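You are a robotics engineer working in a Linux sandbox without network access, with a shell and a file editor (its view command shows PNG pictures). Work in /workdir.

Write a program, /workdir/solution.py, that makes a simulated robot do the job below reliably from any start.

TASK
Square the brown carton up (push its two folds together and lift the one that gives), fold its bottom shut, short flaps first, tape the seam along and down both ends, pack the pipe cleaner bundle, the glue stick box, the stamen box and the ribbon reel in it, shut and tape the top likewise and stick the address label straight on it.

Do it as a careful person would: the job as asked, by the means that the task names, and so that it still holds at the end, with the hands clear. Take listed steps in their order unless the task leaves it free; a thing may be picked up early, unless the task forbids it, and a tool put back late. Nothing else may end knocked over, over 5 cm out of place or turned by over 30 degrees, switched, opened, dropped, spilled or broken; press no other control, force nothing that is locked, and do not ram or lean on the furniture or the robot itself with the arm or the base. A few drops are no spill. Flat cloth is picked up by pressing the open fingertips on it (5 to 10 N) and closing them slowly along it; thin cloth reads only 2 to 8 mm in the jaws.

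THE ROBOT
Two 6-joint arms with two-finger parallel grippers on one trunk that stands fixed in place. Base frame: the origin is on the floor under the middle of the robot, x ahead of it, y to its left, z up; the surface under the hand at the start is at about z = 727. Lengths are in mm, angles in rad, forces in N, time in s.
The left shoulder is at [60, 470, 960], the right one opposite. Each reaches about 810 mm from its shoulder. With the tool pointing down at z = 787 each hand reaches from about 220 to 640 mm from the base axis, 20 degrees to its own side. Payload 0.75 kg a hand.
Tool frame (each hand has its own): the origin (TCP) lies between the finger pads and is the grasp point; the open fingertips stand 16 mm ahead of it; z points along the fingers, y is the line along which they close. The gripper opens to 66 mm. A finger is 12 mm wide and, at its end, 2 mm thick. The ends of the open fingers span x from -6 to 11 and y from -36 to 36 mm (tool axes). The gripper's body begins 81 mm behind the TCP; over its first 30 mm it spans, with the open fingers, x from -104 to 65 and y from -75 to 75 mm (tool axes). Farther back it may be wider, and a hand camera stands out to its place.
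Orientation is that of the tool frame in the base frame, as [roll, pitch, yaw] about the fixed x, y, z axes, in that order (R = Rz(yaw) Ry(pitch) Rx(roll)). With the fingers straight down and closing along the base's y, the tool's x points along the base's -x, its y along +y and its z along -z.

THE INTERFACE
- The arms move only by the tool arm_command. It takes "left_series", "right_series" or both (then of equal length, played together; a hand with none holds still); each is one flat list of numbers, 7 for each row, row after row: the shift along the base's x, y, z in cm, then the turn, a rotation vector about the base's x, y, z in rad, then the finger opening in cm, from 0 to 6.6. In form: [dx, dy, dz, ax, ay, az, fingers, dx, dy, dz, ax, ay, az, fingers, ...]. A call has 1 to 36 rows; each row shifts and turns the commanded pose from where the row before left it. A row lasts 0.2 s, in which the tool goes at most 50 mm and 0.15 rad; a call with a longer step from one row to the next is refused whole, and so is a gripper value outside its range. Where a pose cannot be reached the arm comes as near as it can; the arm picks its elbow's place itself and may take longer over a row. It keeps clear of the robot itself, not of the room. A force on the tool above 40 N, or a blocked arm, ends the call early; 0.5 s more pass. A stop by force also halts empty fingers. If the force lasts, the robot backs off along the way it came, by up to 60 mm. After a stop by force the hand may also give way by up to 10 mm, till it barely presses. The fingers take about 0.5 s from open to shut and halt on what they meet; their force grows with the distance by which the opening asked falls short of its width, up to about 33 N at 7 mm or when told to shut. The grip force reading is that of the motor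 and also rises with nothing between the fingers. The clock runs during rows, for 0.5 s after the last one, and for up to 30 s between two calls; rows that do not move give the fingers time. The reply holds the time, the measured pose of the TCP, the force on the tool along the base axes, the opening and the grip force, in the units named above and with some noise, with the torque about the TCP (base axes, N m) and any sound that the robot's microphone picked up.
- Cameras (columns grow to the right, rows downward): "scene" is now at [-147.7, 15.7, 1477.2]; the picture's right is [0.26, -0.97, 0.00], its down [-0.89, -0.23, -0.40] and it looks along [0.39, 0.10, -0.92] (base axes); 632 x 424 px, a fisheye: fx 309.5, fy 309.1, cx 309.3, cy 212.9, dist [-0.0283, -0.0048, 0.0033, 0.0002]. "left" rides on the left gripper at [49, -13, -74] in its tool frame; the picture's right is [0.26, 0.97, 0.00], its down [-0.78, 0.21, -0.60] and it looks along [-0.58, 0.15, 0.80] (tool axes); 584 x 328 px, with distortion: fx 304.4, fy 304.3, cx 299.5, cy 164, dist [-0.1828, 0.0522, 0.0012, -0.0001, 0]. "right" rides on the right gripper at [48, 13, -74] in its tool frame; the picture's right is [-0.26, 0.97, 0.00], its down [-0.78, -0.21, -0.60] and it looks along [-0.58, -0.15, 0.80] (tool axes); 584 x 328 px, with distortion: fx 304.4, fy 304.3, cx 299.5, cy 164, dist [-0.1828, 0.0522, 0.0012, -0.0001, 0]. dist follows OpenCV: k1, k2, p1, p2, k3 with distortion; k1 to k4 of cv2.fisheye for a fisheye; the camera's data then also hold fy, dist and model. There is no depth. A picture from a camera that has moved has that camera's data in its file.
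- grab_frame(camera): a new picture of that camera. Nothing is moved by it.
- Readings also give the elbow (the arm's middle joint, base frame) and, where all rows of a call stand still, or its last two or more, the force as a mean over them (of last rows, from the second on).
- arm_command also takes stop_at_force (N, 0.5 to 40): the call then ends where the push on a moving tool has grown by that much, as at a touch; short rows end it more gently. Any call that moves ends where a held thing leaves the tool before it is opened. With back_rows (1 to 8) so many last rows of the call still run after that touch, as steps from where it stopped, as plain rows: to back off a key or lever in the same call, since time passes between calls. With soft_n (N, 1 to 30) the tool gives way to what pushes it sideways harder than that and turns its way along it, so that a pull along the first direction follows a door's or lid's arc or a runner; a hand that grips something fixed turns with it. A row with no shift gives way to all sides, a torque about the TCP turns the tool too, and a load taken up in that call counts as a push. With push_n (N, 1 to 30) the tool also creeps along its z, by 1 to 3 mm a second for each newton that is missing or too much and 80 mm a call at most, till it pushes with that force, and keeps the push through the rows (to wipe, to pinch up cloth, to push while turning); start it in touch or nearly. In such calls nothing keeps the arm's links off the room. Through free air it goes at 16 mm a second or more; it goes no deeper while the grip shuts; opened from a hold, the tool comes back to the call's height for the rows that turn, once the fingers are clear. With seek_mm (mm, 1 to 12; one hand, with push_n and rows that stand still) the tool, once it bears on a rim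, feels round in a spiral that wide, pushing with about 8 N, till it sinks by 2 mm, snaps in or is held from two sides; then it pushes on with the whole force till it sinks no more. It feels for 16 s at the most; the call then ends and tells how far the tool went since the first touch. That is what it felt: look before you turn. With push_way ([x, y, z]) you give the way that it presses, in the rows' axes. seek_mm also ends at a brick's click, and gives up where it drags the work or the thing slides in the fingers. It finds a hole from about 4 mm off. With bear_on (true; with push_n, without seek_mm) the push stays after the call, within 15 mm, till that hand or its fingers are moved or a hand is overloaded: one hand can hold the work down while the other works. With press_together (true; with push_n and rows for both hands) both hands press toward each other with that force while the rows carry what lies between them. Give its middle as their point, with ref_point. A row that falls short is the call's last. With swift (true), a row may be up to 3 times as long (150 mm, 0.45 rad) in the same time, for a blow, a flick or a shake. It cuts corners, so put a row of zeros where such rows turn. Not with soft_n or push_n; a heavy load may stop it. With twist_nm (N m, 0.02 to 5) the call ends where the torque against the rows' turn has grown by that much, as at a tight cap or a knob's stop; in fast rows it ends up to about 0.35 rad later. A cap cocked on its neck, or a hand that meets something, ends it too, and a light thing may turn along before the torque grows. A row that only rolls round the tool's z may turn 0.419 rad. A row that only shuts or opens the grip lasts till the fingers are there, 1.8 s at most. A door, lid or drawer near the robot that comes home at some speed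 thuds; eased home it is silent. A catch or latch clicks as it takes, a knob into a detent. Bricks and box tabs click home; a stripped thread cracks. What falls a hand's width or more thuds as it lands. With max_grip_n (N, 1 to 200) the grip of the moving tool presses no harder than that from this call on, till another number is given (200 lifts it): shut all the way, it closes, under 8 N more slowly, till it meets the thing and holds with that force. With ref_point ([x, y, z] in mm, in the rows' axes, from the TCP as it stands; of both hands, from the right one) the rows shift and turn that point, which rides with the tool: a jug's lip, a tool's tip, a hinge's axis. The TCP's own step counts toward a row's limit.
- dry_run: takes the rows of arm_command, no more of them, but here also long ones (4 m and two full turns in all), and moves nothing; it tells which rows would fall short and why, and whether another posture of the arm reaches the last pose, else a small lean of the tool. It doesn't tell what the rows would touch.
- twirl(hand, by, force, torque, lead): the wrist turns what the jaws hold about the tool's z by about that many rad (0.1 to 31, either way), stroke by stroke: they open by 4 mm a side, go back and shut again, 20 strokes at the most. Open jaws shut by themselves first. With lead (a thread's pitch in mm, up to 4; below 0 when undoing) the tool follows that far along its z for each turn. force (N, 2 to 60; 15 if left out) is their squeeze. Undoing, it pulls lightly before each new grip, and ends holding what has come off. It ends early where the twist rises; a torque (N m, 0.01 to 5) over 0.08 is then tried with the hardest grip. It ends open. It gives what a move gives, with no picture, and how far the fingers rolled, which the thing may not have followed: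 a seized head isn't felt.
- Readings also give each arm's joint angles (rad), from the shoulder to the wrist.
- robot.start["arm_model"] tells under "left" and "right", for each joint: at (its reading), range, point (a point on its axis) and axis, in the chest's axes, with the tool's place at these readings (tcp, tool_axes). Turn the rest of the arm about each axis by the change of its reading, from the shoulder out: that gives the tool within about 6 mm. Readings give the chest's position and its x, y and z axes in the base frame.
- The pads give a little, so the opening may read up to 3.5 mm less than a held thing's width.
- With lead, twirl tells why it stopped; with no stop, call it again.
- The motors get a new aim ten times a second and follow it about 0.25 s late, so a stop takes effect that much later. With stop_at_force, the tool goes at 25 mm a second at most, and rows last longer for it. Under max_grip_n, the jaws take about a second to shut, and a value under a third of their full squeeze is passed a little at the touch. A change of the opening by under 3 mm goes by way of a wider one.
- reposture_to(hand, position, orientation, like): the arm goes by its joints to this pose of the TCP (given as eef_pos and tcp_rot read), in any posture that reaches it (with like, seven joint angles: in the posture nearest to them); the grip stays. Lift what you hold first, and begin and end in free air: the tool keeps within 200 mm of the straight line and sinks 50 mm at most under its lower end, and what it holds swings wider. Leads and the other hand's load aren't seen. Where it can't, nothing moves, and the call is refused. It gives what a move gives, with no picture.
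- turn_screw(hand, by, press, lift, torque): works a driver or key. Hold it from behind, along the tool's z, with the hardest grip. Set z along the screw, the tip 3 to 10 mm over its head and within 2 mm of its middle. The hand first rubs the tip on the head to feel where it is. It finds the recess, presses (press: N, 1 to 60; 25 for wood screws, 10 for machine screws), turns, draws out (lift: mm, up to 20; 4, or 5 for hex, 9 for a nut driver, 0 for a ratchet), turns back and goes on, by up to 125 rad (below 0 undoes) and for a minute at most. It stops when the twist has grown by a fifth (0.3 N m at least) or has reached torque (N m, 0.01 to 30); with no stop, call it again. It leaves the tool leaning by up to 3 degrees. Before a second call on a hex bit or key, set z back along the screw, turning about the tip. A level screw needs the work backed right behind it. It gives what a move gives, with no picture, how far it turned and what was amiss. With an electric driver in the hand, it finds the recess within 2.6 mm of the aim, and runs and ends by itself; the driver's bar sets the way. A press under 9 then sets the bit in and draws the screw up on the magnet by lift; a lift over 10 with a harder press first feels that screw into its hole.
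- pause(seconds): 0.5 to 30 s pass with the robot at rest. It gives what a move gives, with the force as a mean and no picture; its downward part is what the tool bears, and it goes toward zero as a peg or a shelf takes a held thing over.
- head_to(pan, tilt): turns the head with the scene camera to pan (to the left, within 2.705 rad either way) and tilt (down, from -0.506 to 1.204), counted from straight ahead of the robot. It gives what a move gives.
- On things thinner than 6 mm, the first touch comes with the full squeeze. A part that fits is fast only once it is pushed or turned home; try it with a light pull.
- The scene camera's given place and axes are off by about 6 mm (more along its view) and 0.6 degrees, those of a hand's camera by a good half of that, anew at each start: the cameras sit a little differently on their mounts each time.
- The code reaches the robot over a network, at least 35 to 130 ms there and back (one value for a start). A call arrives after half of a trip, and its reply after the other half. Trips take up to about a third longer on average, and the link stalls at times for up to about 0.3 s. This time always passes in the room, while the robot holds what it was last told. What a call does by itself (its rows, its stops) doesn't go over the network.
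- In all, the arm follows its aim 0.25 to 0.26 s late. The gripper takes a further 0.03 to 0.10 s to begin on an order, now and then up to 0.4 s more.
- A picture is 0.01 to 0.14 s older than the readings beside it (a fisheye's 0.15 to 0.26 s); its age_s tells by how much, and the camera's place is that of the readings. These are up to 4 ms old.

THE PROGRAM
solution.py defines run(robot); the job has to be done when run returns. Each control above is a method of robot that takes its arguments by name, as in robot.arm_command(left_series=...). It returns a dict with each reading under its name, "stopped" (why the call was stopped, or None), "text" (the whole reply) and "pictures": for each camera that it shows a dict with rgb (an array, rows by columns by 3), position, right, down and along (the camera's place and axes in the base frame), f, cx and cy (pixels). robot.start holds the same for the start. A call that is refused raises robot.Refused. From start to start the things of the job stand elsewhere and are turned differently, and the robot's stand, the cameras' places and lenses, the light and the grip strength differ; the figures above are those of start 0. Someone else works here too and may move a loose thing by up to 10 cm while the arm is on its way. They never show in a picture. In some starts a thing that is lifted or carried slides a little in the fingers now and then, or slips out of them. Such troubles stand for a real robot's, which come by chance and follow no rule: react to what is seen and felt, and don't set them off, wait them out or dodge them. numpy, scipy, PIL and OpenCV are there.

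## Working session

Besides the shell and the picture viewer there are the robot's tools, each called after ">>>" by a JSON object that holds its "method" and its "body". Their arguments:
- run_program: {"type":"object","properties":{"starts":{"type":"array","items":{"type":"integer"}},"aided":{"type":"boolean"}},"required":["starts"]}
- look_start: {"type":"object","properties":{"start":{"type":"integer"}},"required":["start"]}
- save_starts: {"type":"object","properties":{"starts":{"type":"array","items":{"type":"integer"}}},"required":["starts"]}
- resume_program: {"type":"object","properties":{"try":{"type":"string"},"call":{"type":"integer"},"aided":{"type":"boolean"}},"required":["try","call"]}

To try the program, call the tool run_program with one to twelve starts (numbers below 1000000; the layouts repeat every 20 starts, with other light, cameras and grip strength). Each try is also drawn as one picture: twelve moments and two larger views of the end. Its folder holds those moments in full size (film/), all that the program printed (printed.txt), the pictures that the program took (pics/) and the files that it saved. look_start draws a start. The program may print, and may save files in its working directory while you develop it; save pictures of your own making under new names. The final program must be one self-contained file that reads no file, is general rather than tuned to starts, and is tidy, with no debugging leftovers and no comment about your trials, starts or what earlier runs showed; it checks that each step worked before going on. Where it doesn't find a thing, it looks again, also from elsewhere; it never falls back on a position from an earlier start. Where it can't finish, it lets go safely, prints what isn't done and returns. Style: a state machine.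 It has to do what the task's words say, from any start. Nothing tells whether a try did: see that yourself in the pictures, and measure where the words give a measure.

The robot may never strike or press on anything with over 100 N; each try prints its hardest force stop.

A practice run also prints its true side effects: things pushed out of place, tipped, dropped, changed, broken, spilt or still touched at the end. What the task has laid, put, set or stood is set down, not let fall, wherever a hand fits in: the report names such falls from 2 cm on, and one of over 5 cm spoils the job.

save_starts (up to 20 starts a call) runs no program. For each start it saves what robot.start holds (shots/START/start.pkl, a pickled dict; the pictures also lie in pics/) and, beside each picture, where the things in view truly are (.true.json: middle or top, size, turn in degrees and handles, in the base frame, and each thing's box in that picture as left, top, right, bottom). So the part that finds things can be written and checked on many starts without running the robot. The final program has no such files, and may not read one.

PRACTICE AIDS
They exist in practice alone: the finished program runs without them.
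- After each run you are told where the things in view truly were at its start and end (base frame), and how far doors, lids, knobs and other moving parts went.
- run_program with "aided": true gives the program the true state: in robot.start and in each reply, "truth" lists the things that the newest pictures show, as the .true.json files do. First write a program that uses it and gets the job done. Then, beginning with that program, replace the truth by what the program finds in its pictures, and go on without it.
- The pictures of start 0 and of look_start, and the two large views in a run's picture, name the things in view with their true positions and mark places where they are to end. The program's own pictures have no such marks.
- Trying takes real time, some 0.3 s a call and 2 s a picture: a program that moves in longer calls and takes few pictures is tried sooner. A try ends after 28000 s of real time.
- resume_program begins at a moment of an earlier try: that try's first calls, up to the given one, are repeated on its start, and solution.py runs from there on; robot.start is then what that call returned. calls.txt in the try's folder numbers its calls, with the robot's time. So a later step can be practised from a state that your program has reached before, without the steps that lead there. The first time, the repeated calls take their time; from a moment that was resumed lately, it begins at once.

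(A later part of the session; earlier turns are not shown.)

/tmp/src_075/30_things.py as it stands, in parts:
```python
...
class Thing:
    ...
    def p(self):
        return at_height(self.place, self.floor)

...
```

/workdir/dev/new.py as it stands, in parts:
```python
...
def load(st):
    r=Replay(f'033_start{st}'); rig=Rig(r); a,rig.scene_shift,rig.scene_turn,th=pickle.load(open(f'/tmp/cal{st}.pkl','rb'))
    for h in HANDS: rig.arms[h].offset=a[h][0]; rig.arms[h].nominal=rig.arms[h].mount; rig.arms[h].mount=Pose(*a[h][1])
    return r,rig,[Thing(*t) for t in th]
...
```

```bash
cd /workdir/dev; cat > sheet.py <<'E'
import glob,json,sys,cv2,numpy as np
def sheet(runs,out):
    rows=[]
    for d in runs:
        P=[]
        for f in sorted(glob.glob(d+'/pics/*.json'),key=lambda f:int(f.split('/')[-1].split('_')[0])):
            if 'true' not in f: j=json.load(open(f)); P.append((f[:-5]+'.png',f.split('_')[-1][:-5],j['position'],j['along']))
        ends=[i for i,p in enumerate(P) if i>25 and p[1]=='right' and p[3][1]>.55 and p[2][1]<-370 and p[2][2]>960 and P[i-1][1]=='scene']
        bot=[i for i in ends if P[i][2][2]>1030][-1]; top=ends[-1]
        pk=[i for i,p in enumerate(P) if bot<i<top and p[1]=='right' and p[3][2]<-.95 and -260<p[2][1]<-60 and p[2][2]>1020][-1]
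        im=lambda i:cv2.imread(P[i][0]); H=230
        def crop(i,x,y,w,h): return cv2.resize(im(i)[y:y+h,x:x+w],(round(H*w/h),H),interpolation=cv2.INTER_CUBIC)
        r=np.hstack([crop(bot-1,265,150,140,140),crop(bot,130,0,340,328),crop(pk,150,50,300,230),crop(top-1,270,175,130,120),crop(top,130,0,340,328),crop(len(P)-1,270,175,130,120)])
        cv2.putText(r,d.split('start')[-1],(3,18),0,.7,(0,0,255),2); rows.append(r)
    cv2.imwrite(out,np.vstack(rows))
R=sorted(glob.glob('/workdir/runs/'+sys.argv[1]+'_*'))
sheet(R[:6],'/tmp/a.png'); sheet(R[6:],'/tmp/b.png')
E
python3 sheet.py 075
```

```text
(no output)
```

View /tmp/a.png

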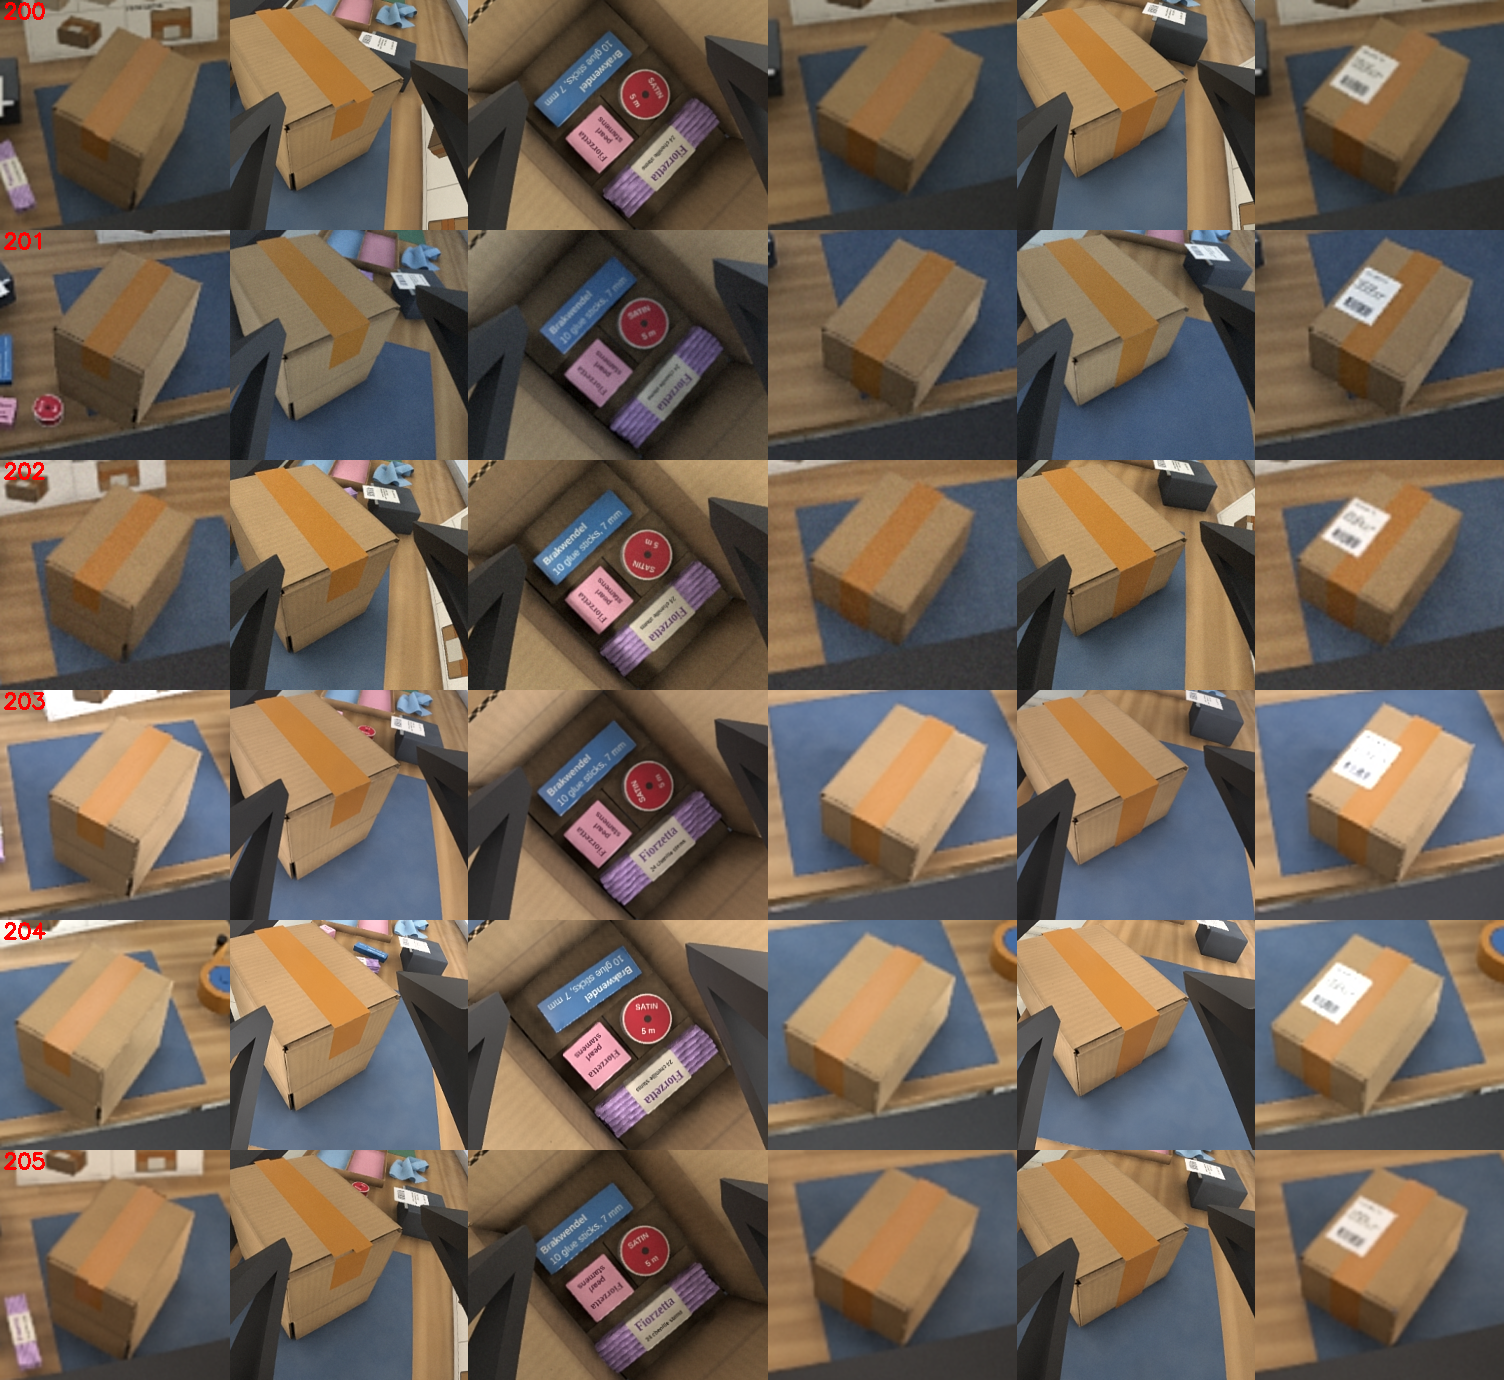

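View /tmp/b.png

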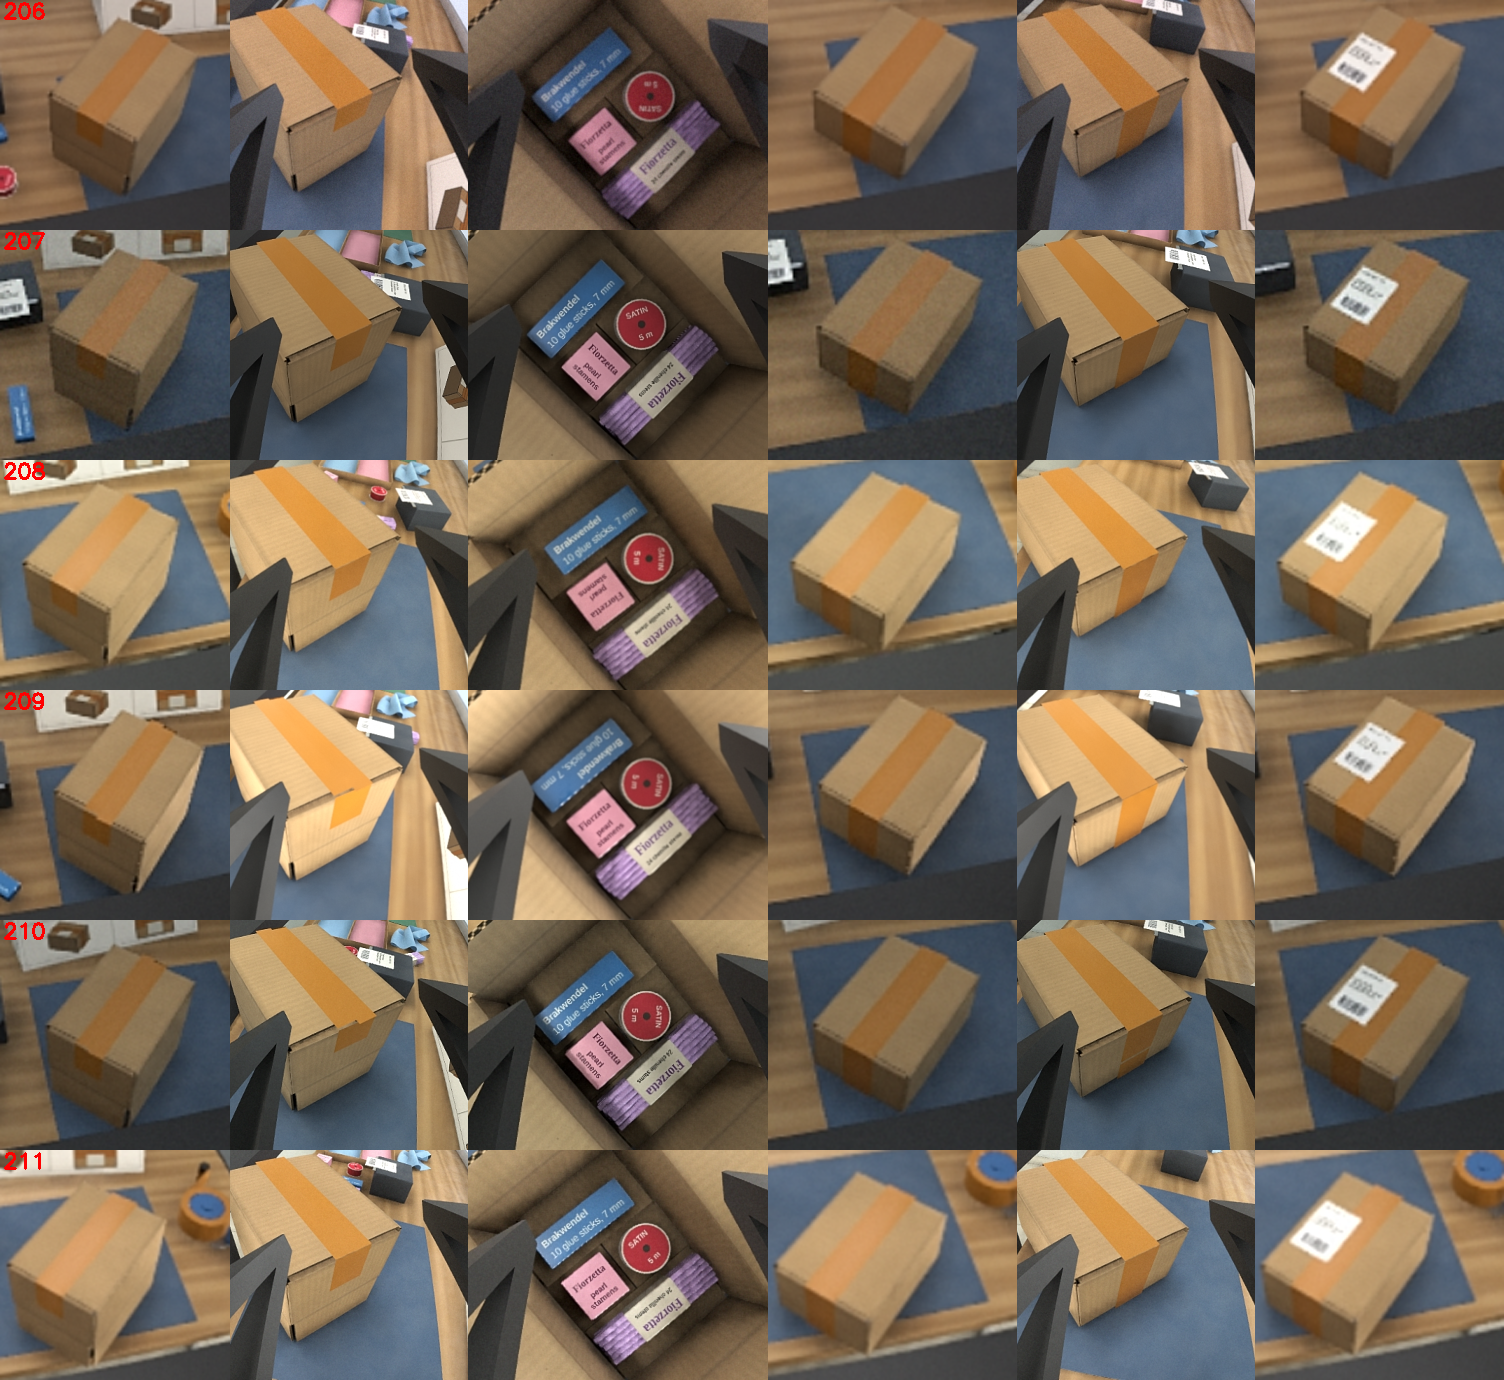

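```bash
cd /workdir/dev; sed -n '60,$p' src/10_base.py; cat src/20_rig.py
```

```text
def ry(a):
    return np.array([[cos(a), 0, sin(a)], [0, 1, 0], [-sin(a), 0, cos(a)]])


def rz(a):
    return np.array([[cos(a), -sin(a), 0], [sin(a), cos(a), 0], [0, 0, 1]])


def rotvec(matrix):
    return Rotation.from_matrix(matrix).as_rotvec()


def rotmat(vector):
    return cv2.Rodrigues(np.array(vector, float))[0]


def orthogonal(columns):
    u, _, v = np.linalg.svd(np.array(columns, float).T)
    return u @ v


def heading_of(v):
    return math.degrees(math.atan2(v[1], v[0]))


def wrap(angle, period=360):
    return (angle + period / 2) % period - period / 2


def at_height(point, z):
    return vec(point[0], point[1], z)


def lattice(*ranges):
    return np.array(list(itertools.product(*ranges)), float)


def aim(heading, pitch, roll=0):
    """Tool axes for fingers that point to a heading, by pitch below level.
    With no roll the hand's camera is underneath and the jaws close sideways."""
    return rz(heading) @ ry(pitch + 90) @ rz(roll)


def reach(point, axes, grip=None, part=(0, 0, 16)):
    """The pose that brings a part of the hand, by default its tip, to a point."""
    return Pose(np.asarray(point, float) - axes @ part, axes, grip)


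def carried(pose, start, end):
    """A pose that rides along with a body from one place to another."""
    turn = end.R @ start.R.T
    return Pose(end.p + turn @ (pose.p - start.p), turn @ pose.R, pose.grip)


def shifted(pose, shift, grip=None):
    return Pose(pose.p + shift, pose.R, pose.grip if grip is None else grip)


# -------------------------------------------------------------------- arms

HANDS = ("left", "right")
SIDE = {"left": 1, "right": -1}
OPEN = 66
UPPER_ARM, FOREARM, HAND, CRANK = 305.94, 300.0, 199.8, 11.247
LONGEST = 593                    # from shoulder to wrist, with the elbow still bent enough
JOINT_RANGE = np.array([[-3.054, 3.054], [-1.815, 1.262], [0.035, 3.106],
                        [-3.054, 3.054], [-1.833, 2.199], [-3.054, 3.054]])
JOINT_STIFFNESS = vec(43, 265, 227, 78, 37, 10.4) * 1000
JOINT_FRICTION = vec(2.5, 3.7, 6, 3, 4.3, 2.7) / 1000
FRICTION_PER_SAG = vec(0, 0.52, 0.2, 0.2, 0, 0.3)
SAG_PER_LEVER = np.array([[0, 0, 0, 0], [11.6, 13, 0.6, 0], [0, 6, 2, 0],
                          [0, 0, 8, 0], [0, 0, 6.5, 0], [0, 0, 0, -3]]) / 1000
HAND_BODY = np.vstack([lattice((-26, 23), range(-75, 76, 30), (-80, -105)),
                       lattice((65,), (-22, 22), (-72, -110)),
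                       lattice((-101,), (-21, 21), (-96,)), lattice((-111,), (-21, 21), (-117, -135)),
                       lattice((-25, 25), (-28, 28), (-200,))])
FINGER = np.vstack([lattice((-5, 11), (-1, 4), (17,)), lattice((-10, 20), (1, 17), (-20,)),
                    lattice((-15, 29), (3, 27), (-50,)), lattice((-5, 29), (4, 28), (-75,))])
NOTHING = np.zeros((0, 3))


def hand_points(pose, cargo=NOTHING):
    """Points on the outside of a hand, and of what it holds."""
    finger = FINGER + Y * (OPEN if pose.grip is None else pose.grip) / 2
    finger = np.linspace(finger[:-4], finger[4:], 4).reshape(-1, 3)
    return pose.p + np.vstack([finger, finger * (1, -1, 1), HAND_BODY, cargo]) @ pose.R.T


class Arm:
    """One arm's kinematics and calibration, and what it was last told."""

    def __init__(self, name, shoulder):
        side = SIDE[name]
        self.name = name
        self.shoulder = shoulder
        self.signs = vec(-side, 1, 1, -side, 1, -side)
        self.offset = np.zeros(6)        # true joint angles less their readings
        self.mount = None                # the hand camera's pose in the tool frame
        self.readings = np.zeros(6)
        self.drive = np.zeros(6)         # the way each joint last turned, -1 to 1
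        self.command, self.goal = None, Pose(ZERO, np.eye(3), OPEN)
        self.trims = 0
        self.push = ZERO
        self.carry()

    def carry(self, cargo=NOTHING, weight=0.0, middle=ZERO, tip=(0, 0, 16)):
        """Set the load: its outline, weight and middle, and the point of it that presses."""
        self.cargo, self.weight, self.middle, self.tip = cargo, weight, middle, vec(*tip)

    @property
    def loaded(self):
        return len(self.cargo) > 0

    def chain(self, joints):
        """Joint axes, a point on each of them, and the tool's axes."""
        q = np.degrees(joints * self.signs)
        base = rz(q[0])
        elbow = self.shoulder + base @ ry(q[1] + CRANK) @ Z * UPPER_ARM
        fore = base @ ry(q[1] + q[2] - 90)
        wrist = elbow + fore[:, 0] * FOREARM
        hand = fore @ rx(q[3]) @ ry(q[4])
        axes = np.array([Z, base[:, 1], base[:, 1], fore[:, 0], hand[:, 1], hand[:, 0]])
        points = np.array([self.shoulder, self.shoulder, elbow, wrist, wrist, wrist])
        return axes * self.signs[:, None], points, hand @ rx(q[5]) @ ry(90)

    def forward(self, joints):
        _, points, tool = self.chain(joints)
        return Pose(points[-1] + tool[:, 2] * HAND, tool)

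    def stretch(self, pose):
        return norm(pose.p - pose.R[:, 2] * HAND - self.shoulder)

    def inverse(self, pose, near=None, bend=1):
        """Joint angles for a pose: nearest to near, else with the wrist bent forward (1) or back."""
        wrist = pose.p - pose.R[:, 2] * HAND - self.shoulder
        span = norm(wrist)
        if not 100 < span < UPPER_ARM + FOREARM - 1:
            raise OutOfReach(f"the {self.name} arm does not reach {pose.p.round()}")
        rise = math.acos((UPPER_ARM**2 + span**2 - FOREARM**2) / (2 * UPPER_ARM * span))
        crook = math.acos((UPPER_ARM**2 + FOREARM**2 - span**2) / (2 * UPPER_ARM * FOREARM))
        swing = heading_of(wrist)
        lift = math.degrees(math.acos(wrist[2] / span) - rise) - CRANK
        elbow = 180 - math.degrees(crook) + CRANK
        m = (rz(swing) @ ry(lift + elbow - 90)).T @ pose.R @ ry(-90)
        ways = [self.signs * [*np.radians([swing, lift, elbow]),
                              math.atan2(s * m[1, 0], -s * m[2, 0]),
                              s * math.acos(np.clip(m[0, 0], -1, 1)),
                              math.atan2(s * m[0, 1], s * m[0, 2])] for s in (bend, -bend)]
        return ways[0] if near is None else min(ways, key=lambda q: abs(q - near).max())

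    def slack(self, joints):
        read = joints - self.offset
        return min((read - JOINT_RANGE[:, 0]).min(), (JOINT_RANGE[:, 1] - read).min())

    def can_reach(self, *poses, stretch=LONGEST):
        return all(110 < self.stretch(pose) < stretch and self.slack(self.inverse(pose)) > 0.06
                   for pose in poses)

    def pose(self):
        return self.forward(self.readings + self.offset)

    def lead(self, joints, drive, push):
        """How far the soft joints have to be told beyond the angles wanted, to
        make up for their sag and friction and for the load, and to push."""
        axes, points, tool = self.chain(joints)
        links = np.array([(points[2] - points[0]) / UPPER_ARM,
                          (points[3] - points[2]) / FOREARM, tool[:, 2], tool[:, 0]])
        levers = np.outer(axes[:, 1], links[:, 0]) - np.outer(axes[:, 0], links[:, 1])
        sag = (levers * SAG_PER_LEVER).sum(1)
        friction = JOINT_FRICTION + abs(sag) * FRICTION_PER_SAG
        tcp = points[-1] + tool[:, 2] * HAND
        torque = (np.cross(axes, tcp + tool @ self.tip - points) @ push
                  + np.cross(axes, tcp + tool @ self.middle - points) @ Z * self.weight)
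        return 0.85 * friction * drive - sag + torque / JOINT_STIFFNESS

    def resync(self):
        """Work out from the readings what the arm is being told."""
        self.push, self.trims, self.goal = ZERO, 0, self.pose()._replace(grip=self.goal.grip)
        self.command = self.forward(self.readings + self.lead(self.readings, self.drive, ZERO))

    def trim(self):
        """After a move through free air, learn from what is left of the way."""
        gain = max(0.3, 0.9 / (1 + self.trims))
        now = self.pose()
        self.trims += 1
        self.command = Pose(self.command.p + gain * (now.p - self.goal.p),
                            rotmat(gain * rotvec(now.R @ self.goal.R.T)) @ self.command.R)

    def row(self, pose, joints, before, push):
        """The row of arm_command that takes the hand one step on, to a true pose."""
        self.drive = np.clip(self.drive + (joints - before) / 0.004, -1, 1)
        told = self.forward(joints - self.offset + self.lead(joints, self.drive, push))
        shift, turn = told.p - self.command.p, rotvec(told.R @ self.command.R.T)
        shift *= 49 / max(49, norm(shift))
        turn *= 0.148 / max(0.148, norm(turn))
        self.command = Pose(self.command.p + shift, rotmat(turn) @ self.command.R)
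        self.goal, self.push = pose, push
        return [float(v) for v in (*shift / 10, *turn, min(pose.grip / 10, 6.6))]

    def points(self, pose):
        """Points on the hand, on what it holds and under the forearm."""
        axes, joints, _ = self.chain(self.inverse(pose))
        forearm = np.linspace(joints[2], joints[3], 8)[2:, None] + np.outer((-28, 28), axes[1]) - 28 * Z
        return np.vstack([hand_points(pose, self.cargo), *forearm])

    def lowest(self, pose):
        return hand_points(pose, self.cargo)[:, 2].min()

    def leaned(self, pose):
        """A pose, leant by up to 12 degrees about its tip if it is at the edge of reach."""
        tip = pose.p + 16 * pose.R[:, 2]
        for _ in range(52):
            if self.stretch(pose) < LONGEST:
                break
            turn = rotmat(0.004 * unit(np.cross(pose.R[:, 2], tip - self.shoulder)))
            pose = reach(tip, turn @ pose.R, pose.grip)
        return pose

    def raised(self, pose, level):
        """A pose lifted till the hand is above a level, and drawn in if that is out of reach."""
        pose = shifted(pose, Z * max(0, level - self.lowest(pose)))
        while self.stretch(pose) > LONGEST:
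            wrist = pose.p - pose.R[:, 2] * HAND
            pose = shifted(pose, 4 * unit(at_height(self.shoulder + 240 * X - wrist, 0)))
        return pose

    def swing(self, start, target, count, bend):
        """Poses to a target with the wrist's joints turning evenly and the wrist on a
        straight line, raised where the hand would dip under its two ends."""
        first, last = self.inverse(start, self.readings), self.inverse(target, bend=bend)
        poses = []
        for share in np.linspace(0, 1, count + 1)[1:]:
            ends = ((1 - share, start), (share, target))
            axes = self.forward(first + share * (last - first)).R
            wrist = sum(k * (end.p - end.R[:, 2] * HAND) for k, end in ends)
            joints = self.inverse(Pose(wrist + axes[:, 2] * HAND, axes))
            joints[3:] = (first + share * (last - first))[3:]
            floor = sum(k * self.lowest(end) for k, end in ends) - 3
            while (self.lowest(pose := self.forward(joints)._replace(grip=target.grip)) < floor
                   and joints[1] > -1.5):
                joints[1] -= 0.01
            poses.append(pose)
        return poses
# ----------------------------------------------------------------- cameras

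# Colours as log(red / green), log(blue / green) and log(green / the table's green).
PALETTE = [("brown", 0.2, -0.32, 0.0), ("brown", 0.2, -0.28, -0.7), ("orange", 0.42, -0.78, -0.2),
           ("slate", -0.22, 0.21, -0.4), ("blue", -0.42, 0.34, -0.2), ("blue", -0.8, 0.42, -0.2),
           ("pale", -0.2, 0.16, 0.35), ("lilac", 0.11, 0.24, 0.1), ("pink", 0.27, 0.11, 0.1),
           ("red", 0.8, 0.1, -0.7), ("white", 0.0, 0.0, 0.5), ("dark", -0.04, 0.04, -0.6),
           ("green", -0.3, -0.15, -0.3), ("blue", -0.32, 0.26, -1.25)]


class Camera:
    """A picture with the place and the lens of the camera that took it."""

    def __init__(self, picture):
        self.p = vec(*picture["position"])
        self.R = orthogonal([picture["right"], picture["down"], picture["along"]])
        self.given = Pose(self.p, self.R)
        self.focal = vec(picture["f"], picture["fy"])
        self.centre = vec(picture["cx"], picture["cy"])
        self.lens = vec(*picture["dist"])
        self.fisheye = picture["model"] == "fisheye"
        self.rgb = np.asarray(picture["rgb"], np.float32)
        self.clear = np.ones(self.rgb.shape[:2], np.float32)   # 0 where the robot is in the way
        smooth = cv2.GaussianBlur(self.rgb, (0, 0), 0.7)
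        logs = np.log(smooth + 8)
        tint = np.dstack([logs[..., 0] - logs[..., 1], logs[..., 2] - logs[..., 1], logs[..., 1]])
        brown = (abs(tint[..., 0] - 0.2) < 0.13) & (abs(tint[..., 1] + 0.32) < 0.14)
        usual = np.median(tint[brown], axis=0) if brown.mean() > 0.03 else vec(0.2, -0.32, 4.9)
        self.tint = (tint - usual + PALETTE[0][1:]).astype(np.float32)
        self.slopes = np.dstack(np.gradient(smooth[..., ::2], axis=(1, 0))) * 105 / math.exp(usual[2])
        self.classes = np.argmin([((self.tint - entry[1:]) ** 2) @ (1, 1, 0.03)
                                  for entry in PALETTE], axis=0)

    def colour(self, names):
        """1 where the picture has one of these colours, else 0."""
        return np.float32([entry[0] in names.split() for entry in PALETTE])[self.classes] * self.clear

    def placed(self, position, axes):
        other = copy.copy(self)
        other.p, other.R = position, axes
        return other

    def project(self, points):
        v = (np.asarray(points, float) - self.p) @ self.R
        k = self.lens
        if self.fisheye:
            r = np.hypot(v[..., 0], v[..., 1]) + 1e-9
            t = np.arctan2(r, v[..., 2])
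            flat = v[..., :2] * (t * np.polyval([*k[::-1], 1], t * t) / r)[..., None]
        else:
            depth = np.maximum(v[..., 2], 0.3 * np.hypot(v[..., 0], v[..., 1]) + 1e-9)
            x, y = v[..., 0] / depth, v[..., 1] / depth
            r2 = x * x + y * y
            scale = 1 + r2 * (k[0] + r2 * (k[1] + r2 * k[4]))
            flat = np.stack([x * scale + 2 * k[2] * x * y + k[3] * (r2 + 2 * x * x),
                             y * scale + 2 * k[3] * x * y + k[2] * (r2 + 2 * y * y)], -1)
        return flat * self.focal + self.centre

    def hide(self, corners):
        """Mark what a convex body covers in the picture."""
        points = np.linspace(corners[:, None], corners[None], 7).reshape(-1, 3)
        v = (points - self.p) @ self.R
        points = points[v[:, 2] > 0.45 * np.hypot(v[:, 0], v[:, 1])]
        if len(points):
            hull = cv2.convexHull(self.project(points).astype(np.int32))
            cv2.fillConvexPoly(self.clear, hull, 0)
            cv2.polylines(self.clear, [hull], True, 0, 3 if self.fisheye else 21)


def sample(image, pixels):
    """The image's values at any array of pixel positions; zero outside it."""
    pixels = np.asarray(pixels, np.float32)
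    count = pixels[..., 0].size
    grid = np.resize(pixels, (count // 1024 + 1, min(count, 1024), 2))
    values = cv2.remap(image, grid, None, cv2.INTER_LINEAR)
    return values.reshape(-1, *image.shape[2:])[:count].reshape(*pixels.shape[:-1],
                                                                *image.shape[2:])


# ------------------------------------------------------------------- robot

PLATFORM = lattice((-100, 176), (-610, 610), (770, 828))          # the slab that the arms stand on
BALL = np.array([unit(v) for v in itertools.product((-1, 0, 1), repeat=3) if sum(map(abs, v)) % 2])


class Rig:
    """The robot, moved by where its hands truly are."""

    def __init__(self, robot):
        self.robot = robot
        self.reply = robot.start
        self.heard = []
        self.scene_shift, self.scene_turn = ZERO, np.eye(3)
        chest = vec(*self.reply["chest position"]).round()
        self.arms = {hand: Arm(hand, chest + (60, 470 * SIDE[hand], 0)) for hand in HANDS}
        self.take(self.reply)
        for hand, arm in self.arms.items():
            arm.resync()
            camera = Camera(robot.start["pictures"][hand])
            arm.mount = Pose((camera.p - arm.goal.p) @ arm.goal.R, arm.goal.R.T @ camera.R)

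    def take(self, reply):
        self.reply = reply
        for hand, arm in self.arms.items():
            arm.readings = np.delete(vec(*reply[hand + "_joint angles"]), 2)
        for line in reply.get("text", "").splitlines():
            if line.startswith("heard:"):
                self.heard += line[6:].replace(",", " ").split()

    def width(self, hand):
        return self.reply[hand + "_grip_width"]

    def miss(self, hand):
        """From where a hand's tip was sent to where it is."""
        arm = self.arms[hand]
        now = arm.pose()
        return now.p - arm.goal.p + (now.R - arm.goal.R) @ arm.tip

    def move(self, paths, step=35, turn=0.11, rows=1, hold=0, push=None, trim=False, **options):
        """Lead hands through poses on straight lines, by step mm and turn rad a row
        at most. push gives the force that a hand builds up on the way."""
        paths = {hand: [way] if isinstance(way, Pose) else way for hand, way in paths.items()}
        steps = self._steps(self._divide(paths, step, turn, rows), push or {}, hold)
        for start in range(0, max(map(len, steps.values())), 36):
            series = {hand + "_series": [v for s in some[start:start + 36]
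                                         for v in self.arms[hand].row(*s)]
                      for hand, some in steps.items()}
            self.take(self.robot.arm_command(**series, **options))
            if self.reply["stopped"] or "out of reach" in self.reply["text"]:
                self._halt(paths, self.reply["stopped"] or "an arm fell short of a pose")
        if trim:
            if max(norm(self.miss(hand)) for hand in paths) > 45:
                self._halt(paths, "a hand did not get to where it was sent")
            for hand in paths:
                self.arms[hand].trim()

    def _halt(self, hands, why):
        for hand in hands:
            self.arms[hand].resync()
        raise Stopped(why)

    def _steps(self, plans, push, hold):
        """For each hand and row the pose, the joints' angles after and before it, and the
        push. Rows are put in where a joint would have to turn too fast."""
        joints = {}
        for hand, plan in plans.items():
            arm = self.arms[hand]
            way = joints[hand] = [arm.inverse(arm.goal, arm.readings)]
            for pose in plan:
                way.append(arm.inverse(pose, way[-1]))
                if arm.slack(way[-1]) < min(0.02, arm.slack(way[0])) or abs(way[-1] - way[-2]).max() > math.pi:
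                    raise OutOfReach(f"the {hand} arm would run into a joint's stop")
        counts = 1 + abs(np.diff(np.hstack(list(joints.values())), axis=0)).max(1) // 0.24
        steps = {hand: [] for hand in plans}
        for hand, plan in plans.items():
            before, way = self.arms[hand].push, joints[hand]
            forces = np.linspace(before, push.get(hand, before), len(way))[1:]
            for pose, first, last, force, count in zip(plan, way, way[1:], forces, counts):
                between = np.linspace(first, last, int(count) + 1)
                steps[hand] += [(pose, b, a, force) for a, b in zip(between, between[1:])]
            steps[hand] += [(plan[-1], way[-1], way[-1], forces[-1])] * hold
        return steps

    def _divide(self, paths, step, turn, rows):
        """One pose a row for each hand, all hands passing their n-th pose together."""
        plans = {hand: [self.arms[hand].goal] for hand in paths}
        for n in range(max(map(len, paths.values()))):
            legs = {hand: (plans[hand][-1], way[min(n, len(way) - 1)])
                    for hand, way in paths.items()}
            count = math.ceil(max(max(rows, norm(b.p - a.p) / step, norm(rotvec(b.R @ a.R.T)) / turn)
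                                  for a, b in legs.values()))
            for hand, (a, b) in legs.items():
                grip = a.grip if b.grip is None else b.grip
                about = rotvec(b.R @ a.R.T)
                plans[hand] += [Pose(a.p + k * (b.p - a.p), rotmat(k * about) @ a.R, grip)
                                for k in np.linspace(0, 1, count + 1)[1:]]
        return {hand: list(map(self.arms[hand].leaned, plan[1:])) for hand, plan in plans.items()}

    def travel(self, targets, bend=1, pace=0.125, **options):
        """Bring hands to other postures through free air."""
        arms = {hand: self.arms[hand] for hand in targets}
        count = 1
        for hand, arm in arms.items():
            way = [arm.goal] + arm.swing(arm.goal, targets[hand], 8, bend)
            for a, b in zip(way, way[1:]):
                count = max(count, 8 * norm(rotvec(b.R @ a.R.T)) / pace,
                            8 * norm(b.p - a.p) / (330 * pace))
            change = arm.inverse(targets[hand], bend=bend) - arm.readings
            count = max(count, abs(change).max() / (1.5 * pace))
        self.move({hand: arm.swing(arm.goal, targets[hand], math.ceil(count), bend)
                   for hand, arm in arms.items()}, step=48, turn=0.145, trim=True, **options)

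    def lower(self, hand, pose, force=0):
        """Bring a hand down on something, slowly at the end, and press on it."""
        self.move({hand: shifted(pose, Z * 10)}, step=16)
        self.move({hand: pose}, rows=4 + round(force / 3), push={hand: -force * Z})

    def release(self, hand, by):
        """Stop pressing, and open the jaws a little."""
        arm = self.arms[hand]
        arm.carry()
        self.move({hand: arm.goal._replace(grip=min(OPEN, self.width(hand) + by))}, hold=3,
                  push={hand: ZERO})

    def back_off(self, hand, distance):
        goal = self.arms[hand].goal
        self.move({hand: shifted(goal, -distance * goal.R[:, 2])}, step=20, push={hand: ZERO})

    def locate(self, name, camera, readings=None):
        """The camera put where it truly was when its arm had these readings."""
        if name == "scene":
            return camera.placed(camera.given.p + self.scene_shift, self.scene_turn @ camera.given.R)
        arm = self.arms[name]
        tool = arm.forward((arm.readings if readings is None else readings) + arm.offset)
        return camera.placed(tool.p + tool.R @ arm.mount.p, tool.R @ arm.mount.R)

    def picture(self, name):
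        """A new picture, with the camera where it truly is and the robot masked out."""
        camera = self.locate(name, Camera(self.robot.grab_frame(camera=name)["pictures"][name]))
        for y in np.linspace(-0.9, 0.9, 10):
            camera.hide(PLATFORM * (1, 0.1, 1) + Y * y * PLATFORM[-1, 1])
        for hand, arm in self.arms.items():
            tool = arm.pose()
            for side in (1, -1):
                finger = (FINGER + Y * self.width(hand) / 2) * (1, side, 1)
                camera.hide(tool.p + finger @ tool.R.T)
            if hand != name:
                camera.hide(tool.p + HAND_BODY @ tool.R.T)
                joints = arm.chain(arm.readings + arm.offset)[1]
                for ends in (joints[1:3], joints[2:4]):
                    camera.hide((ends[:, None] + 42 * BALL).reshape(-1, 3))
        return camera
```

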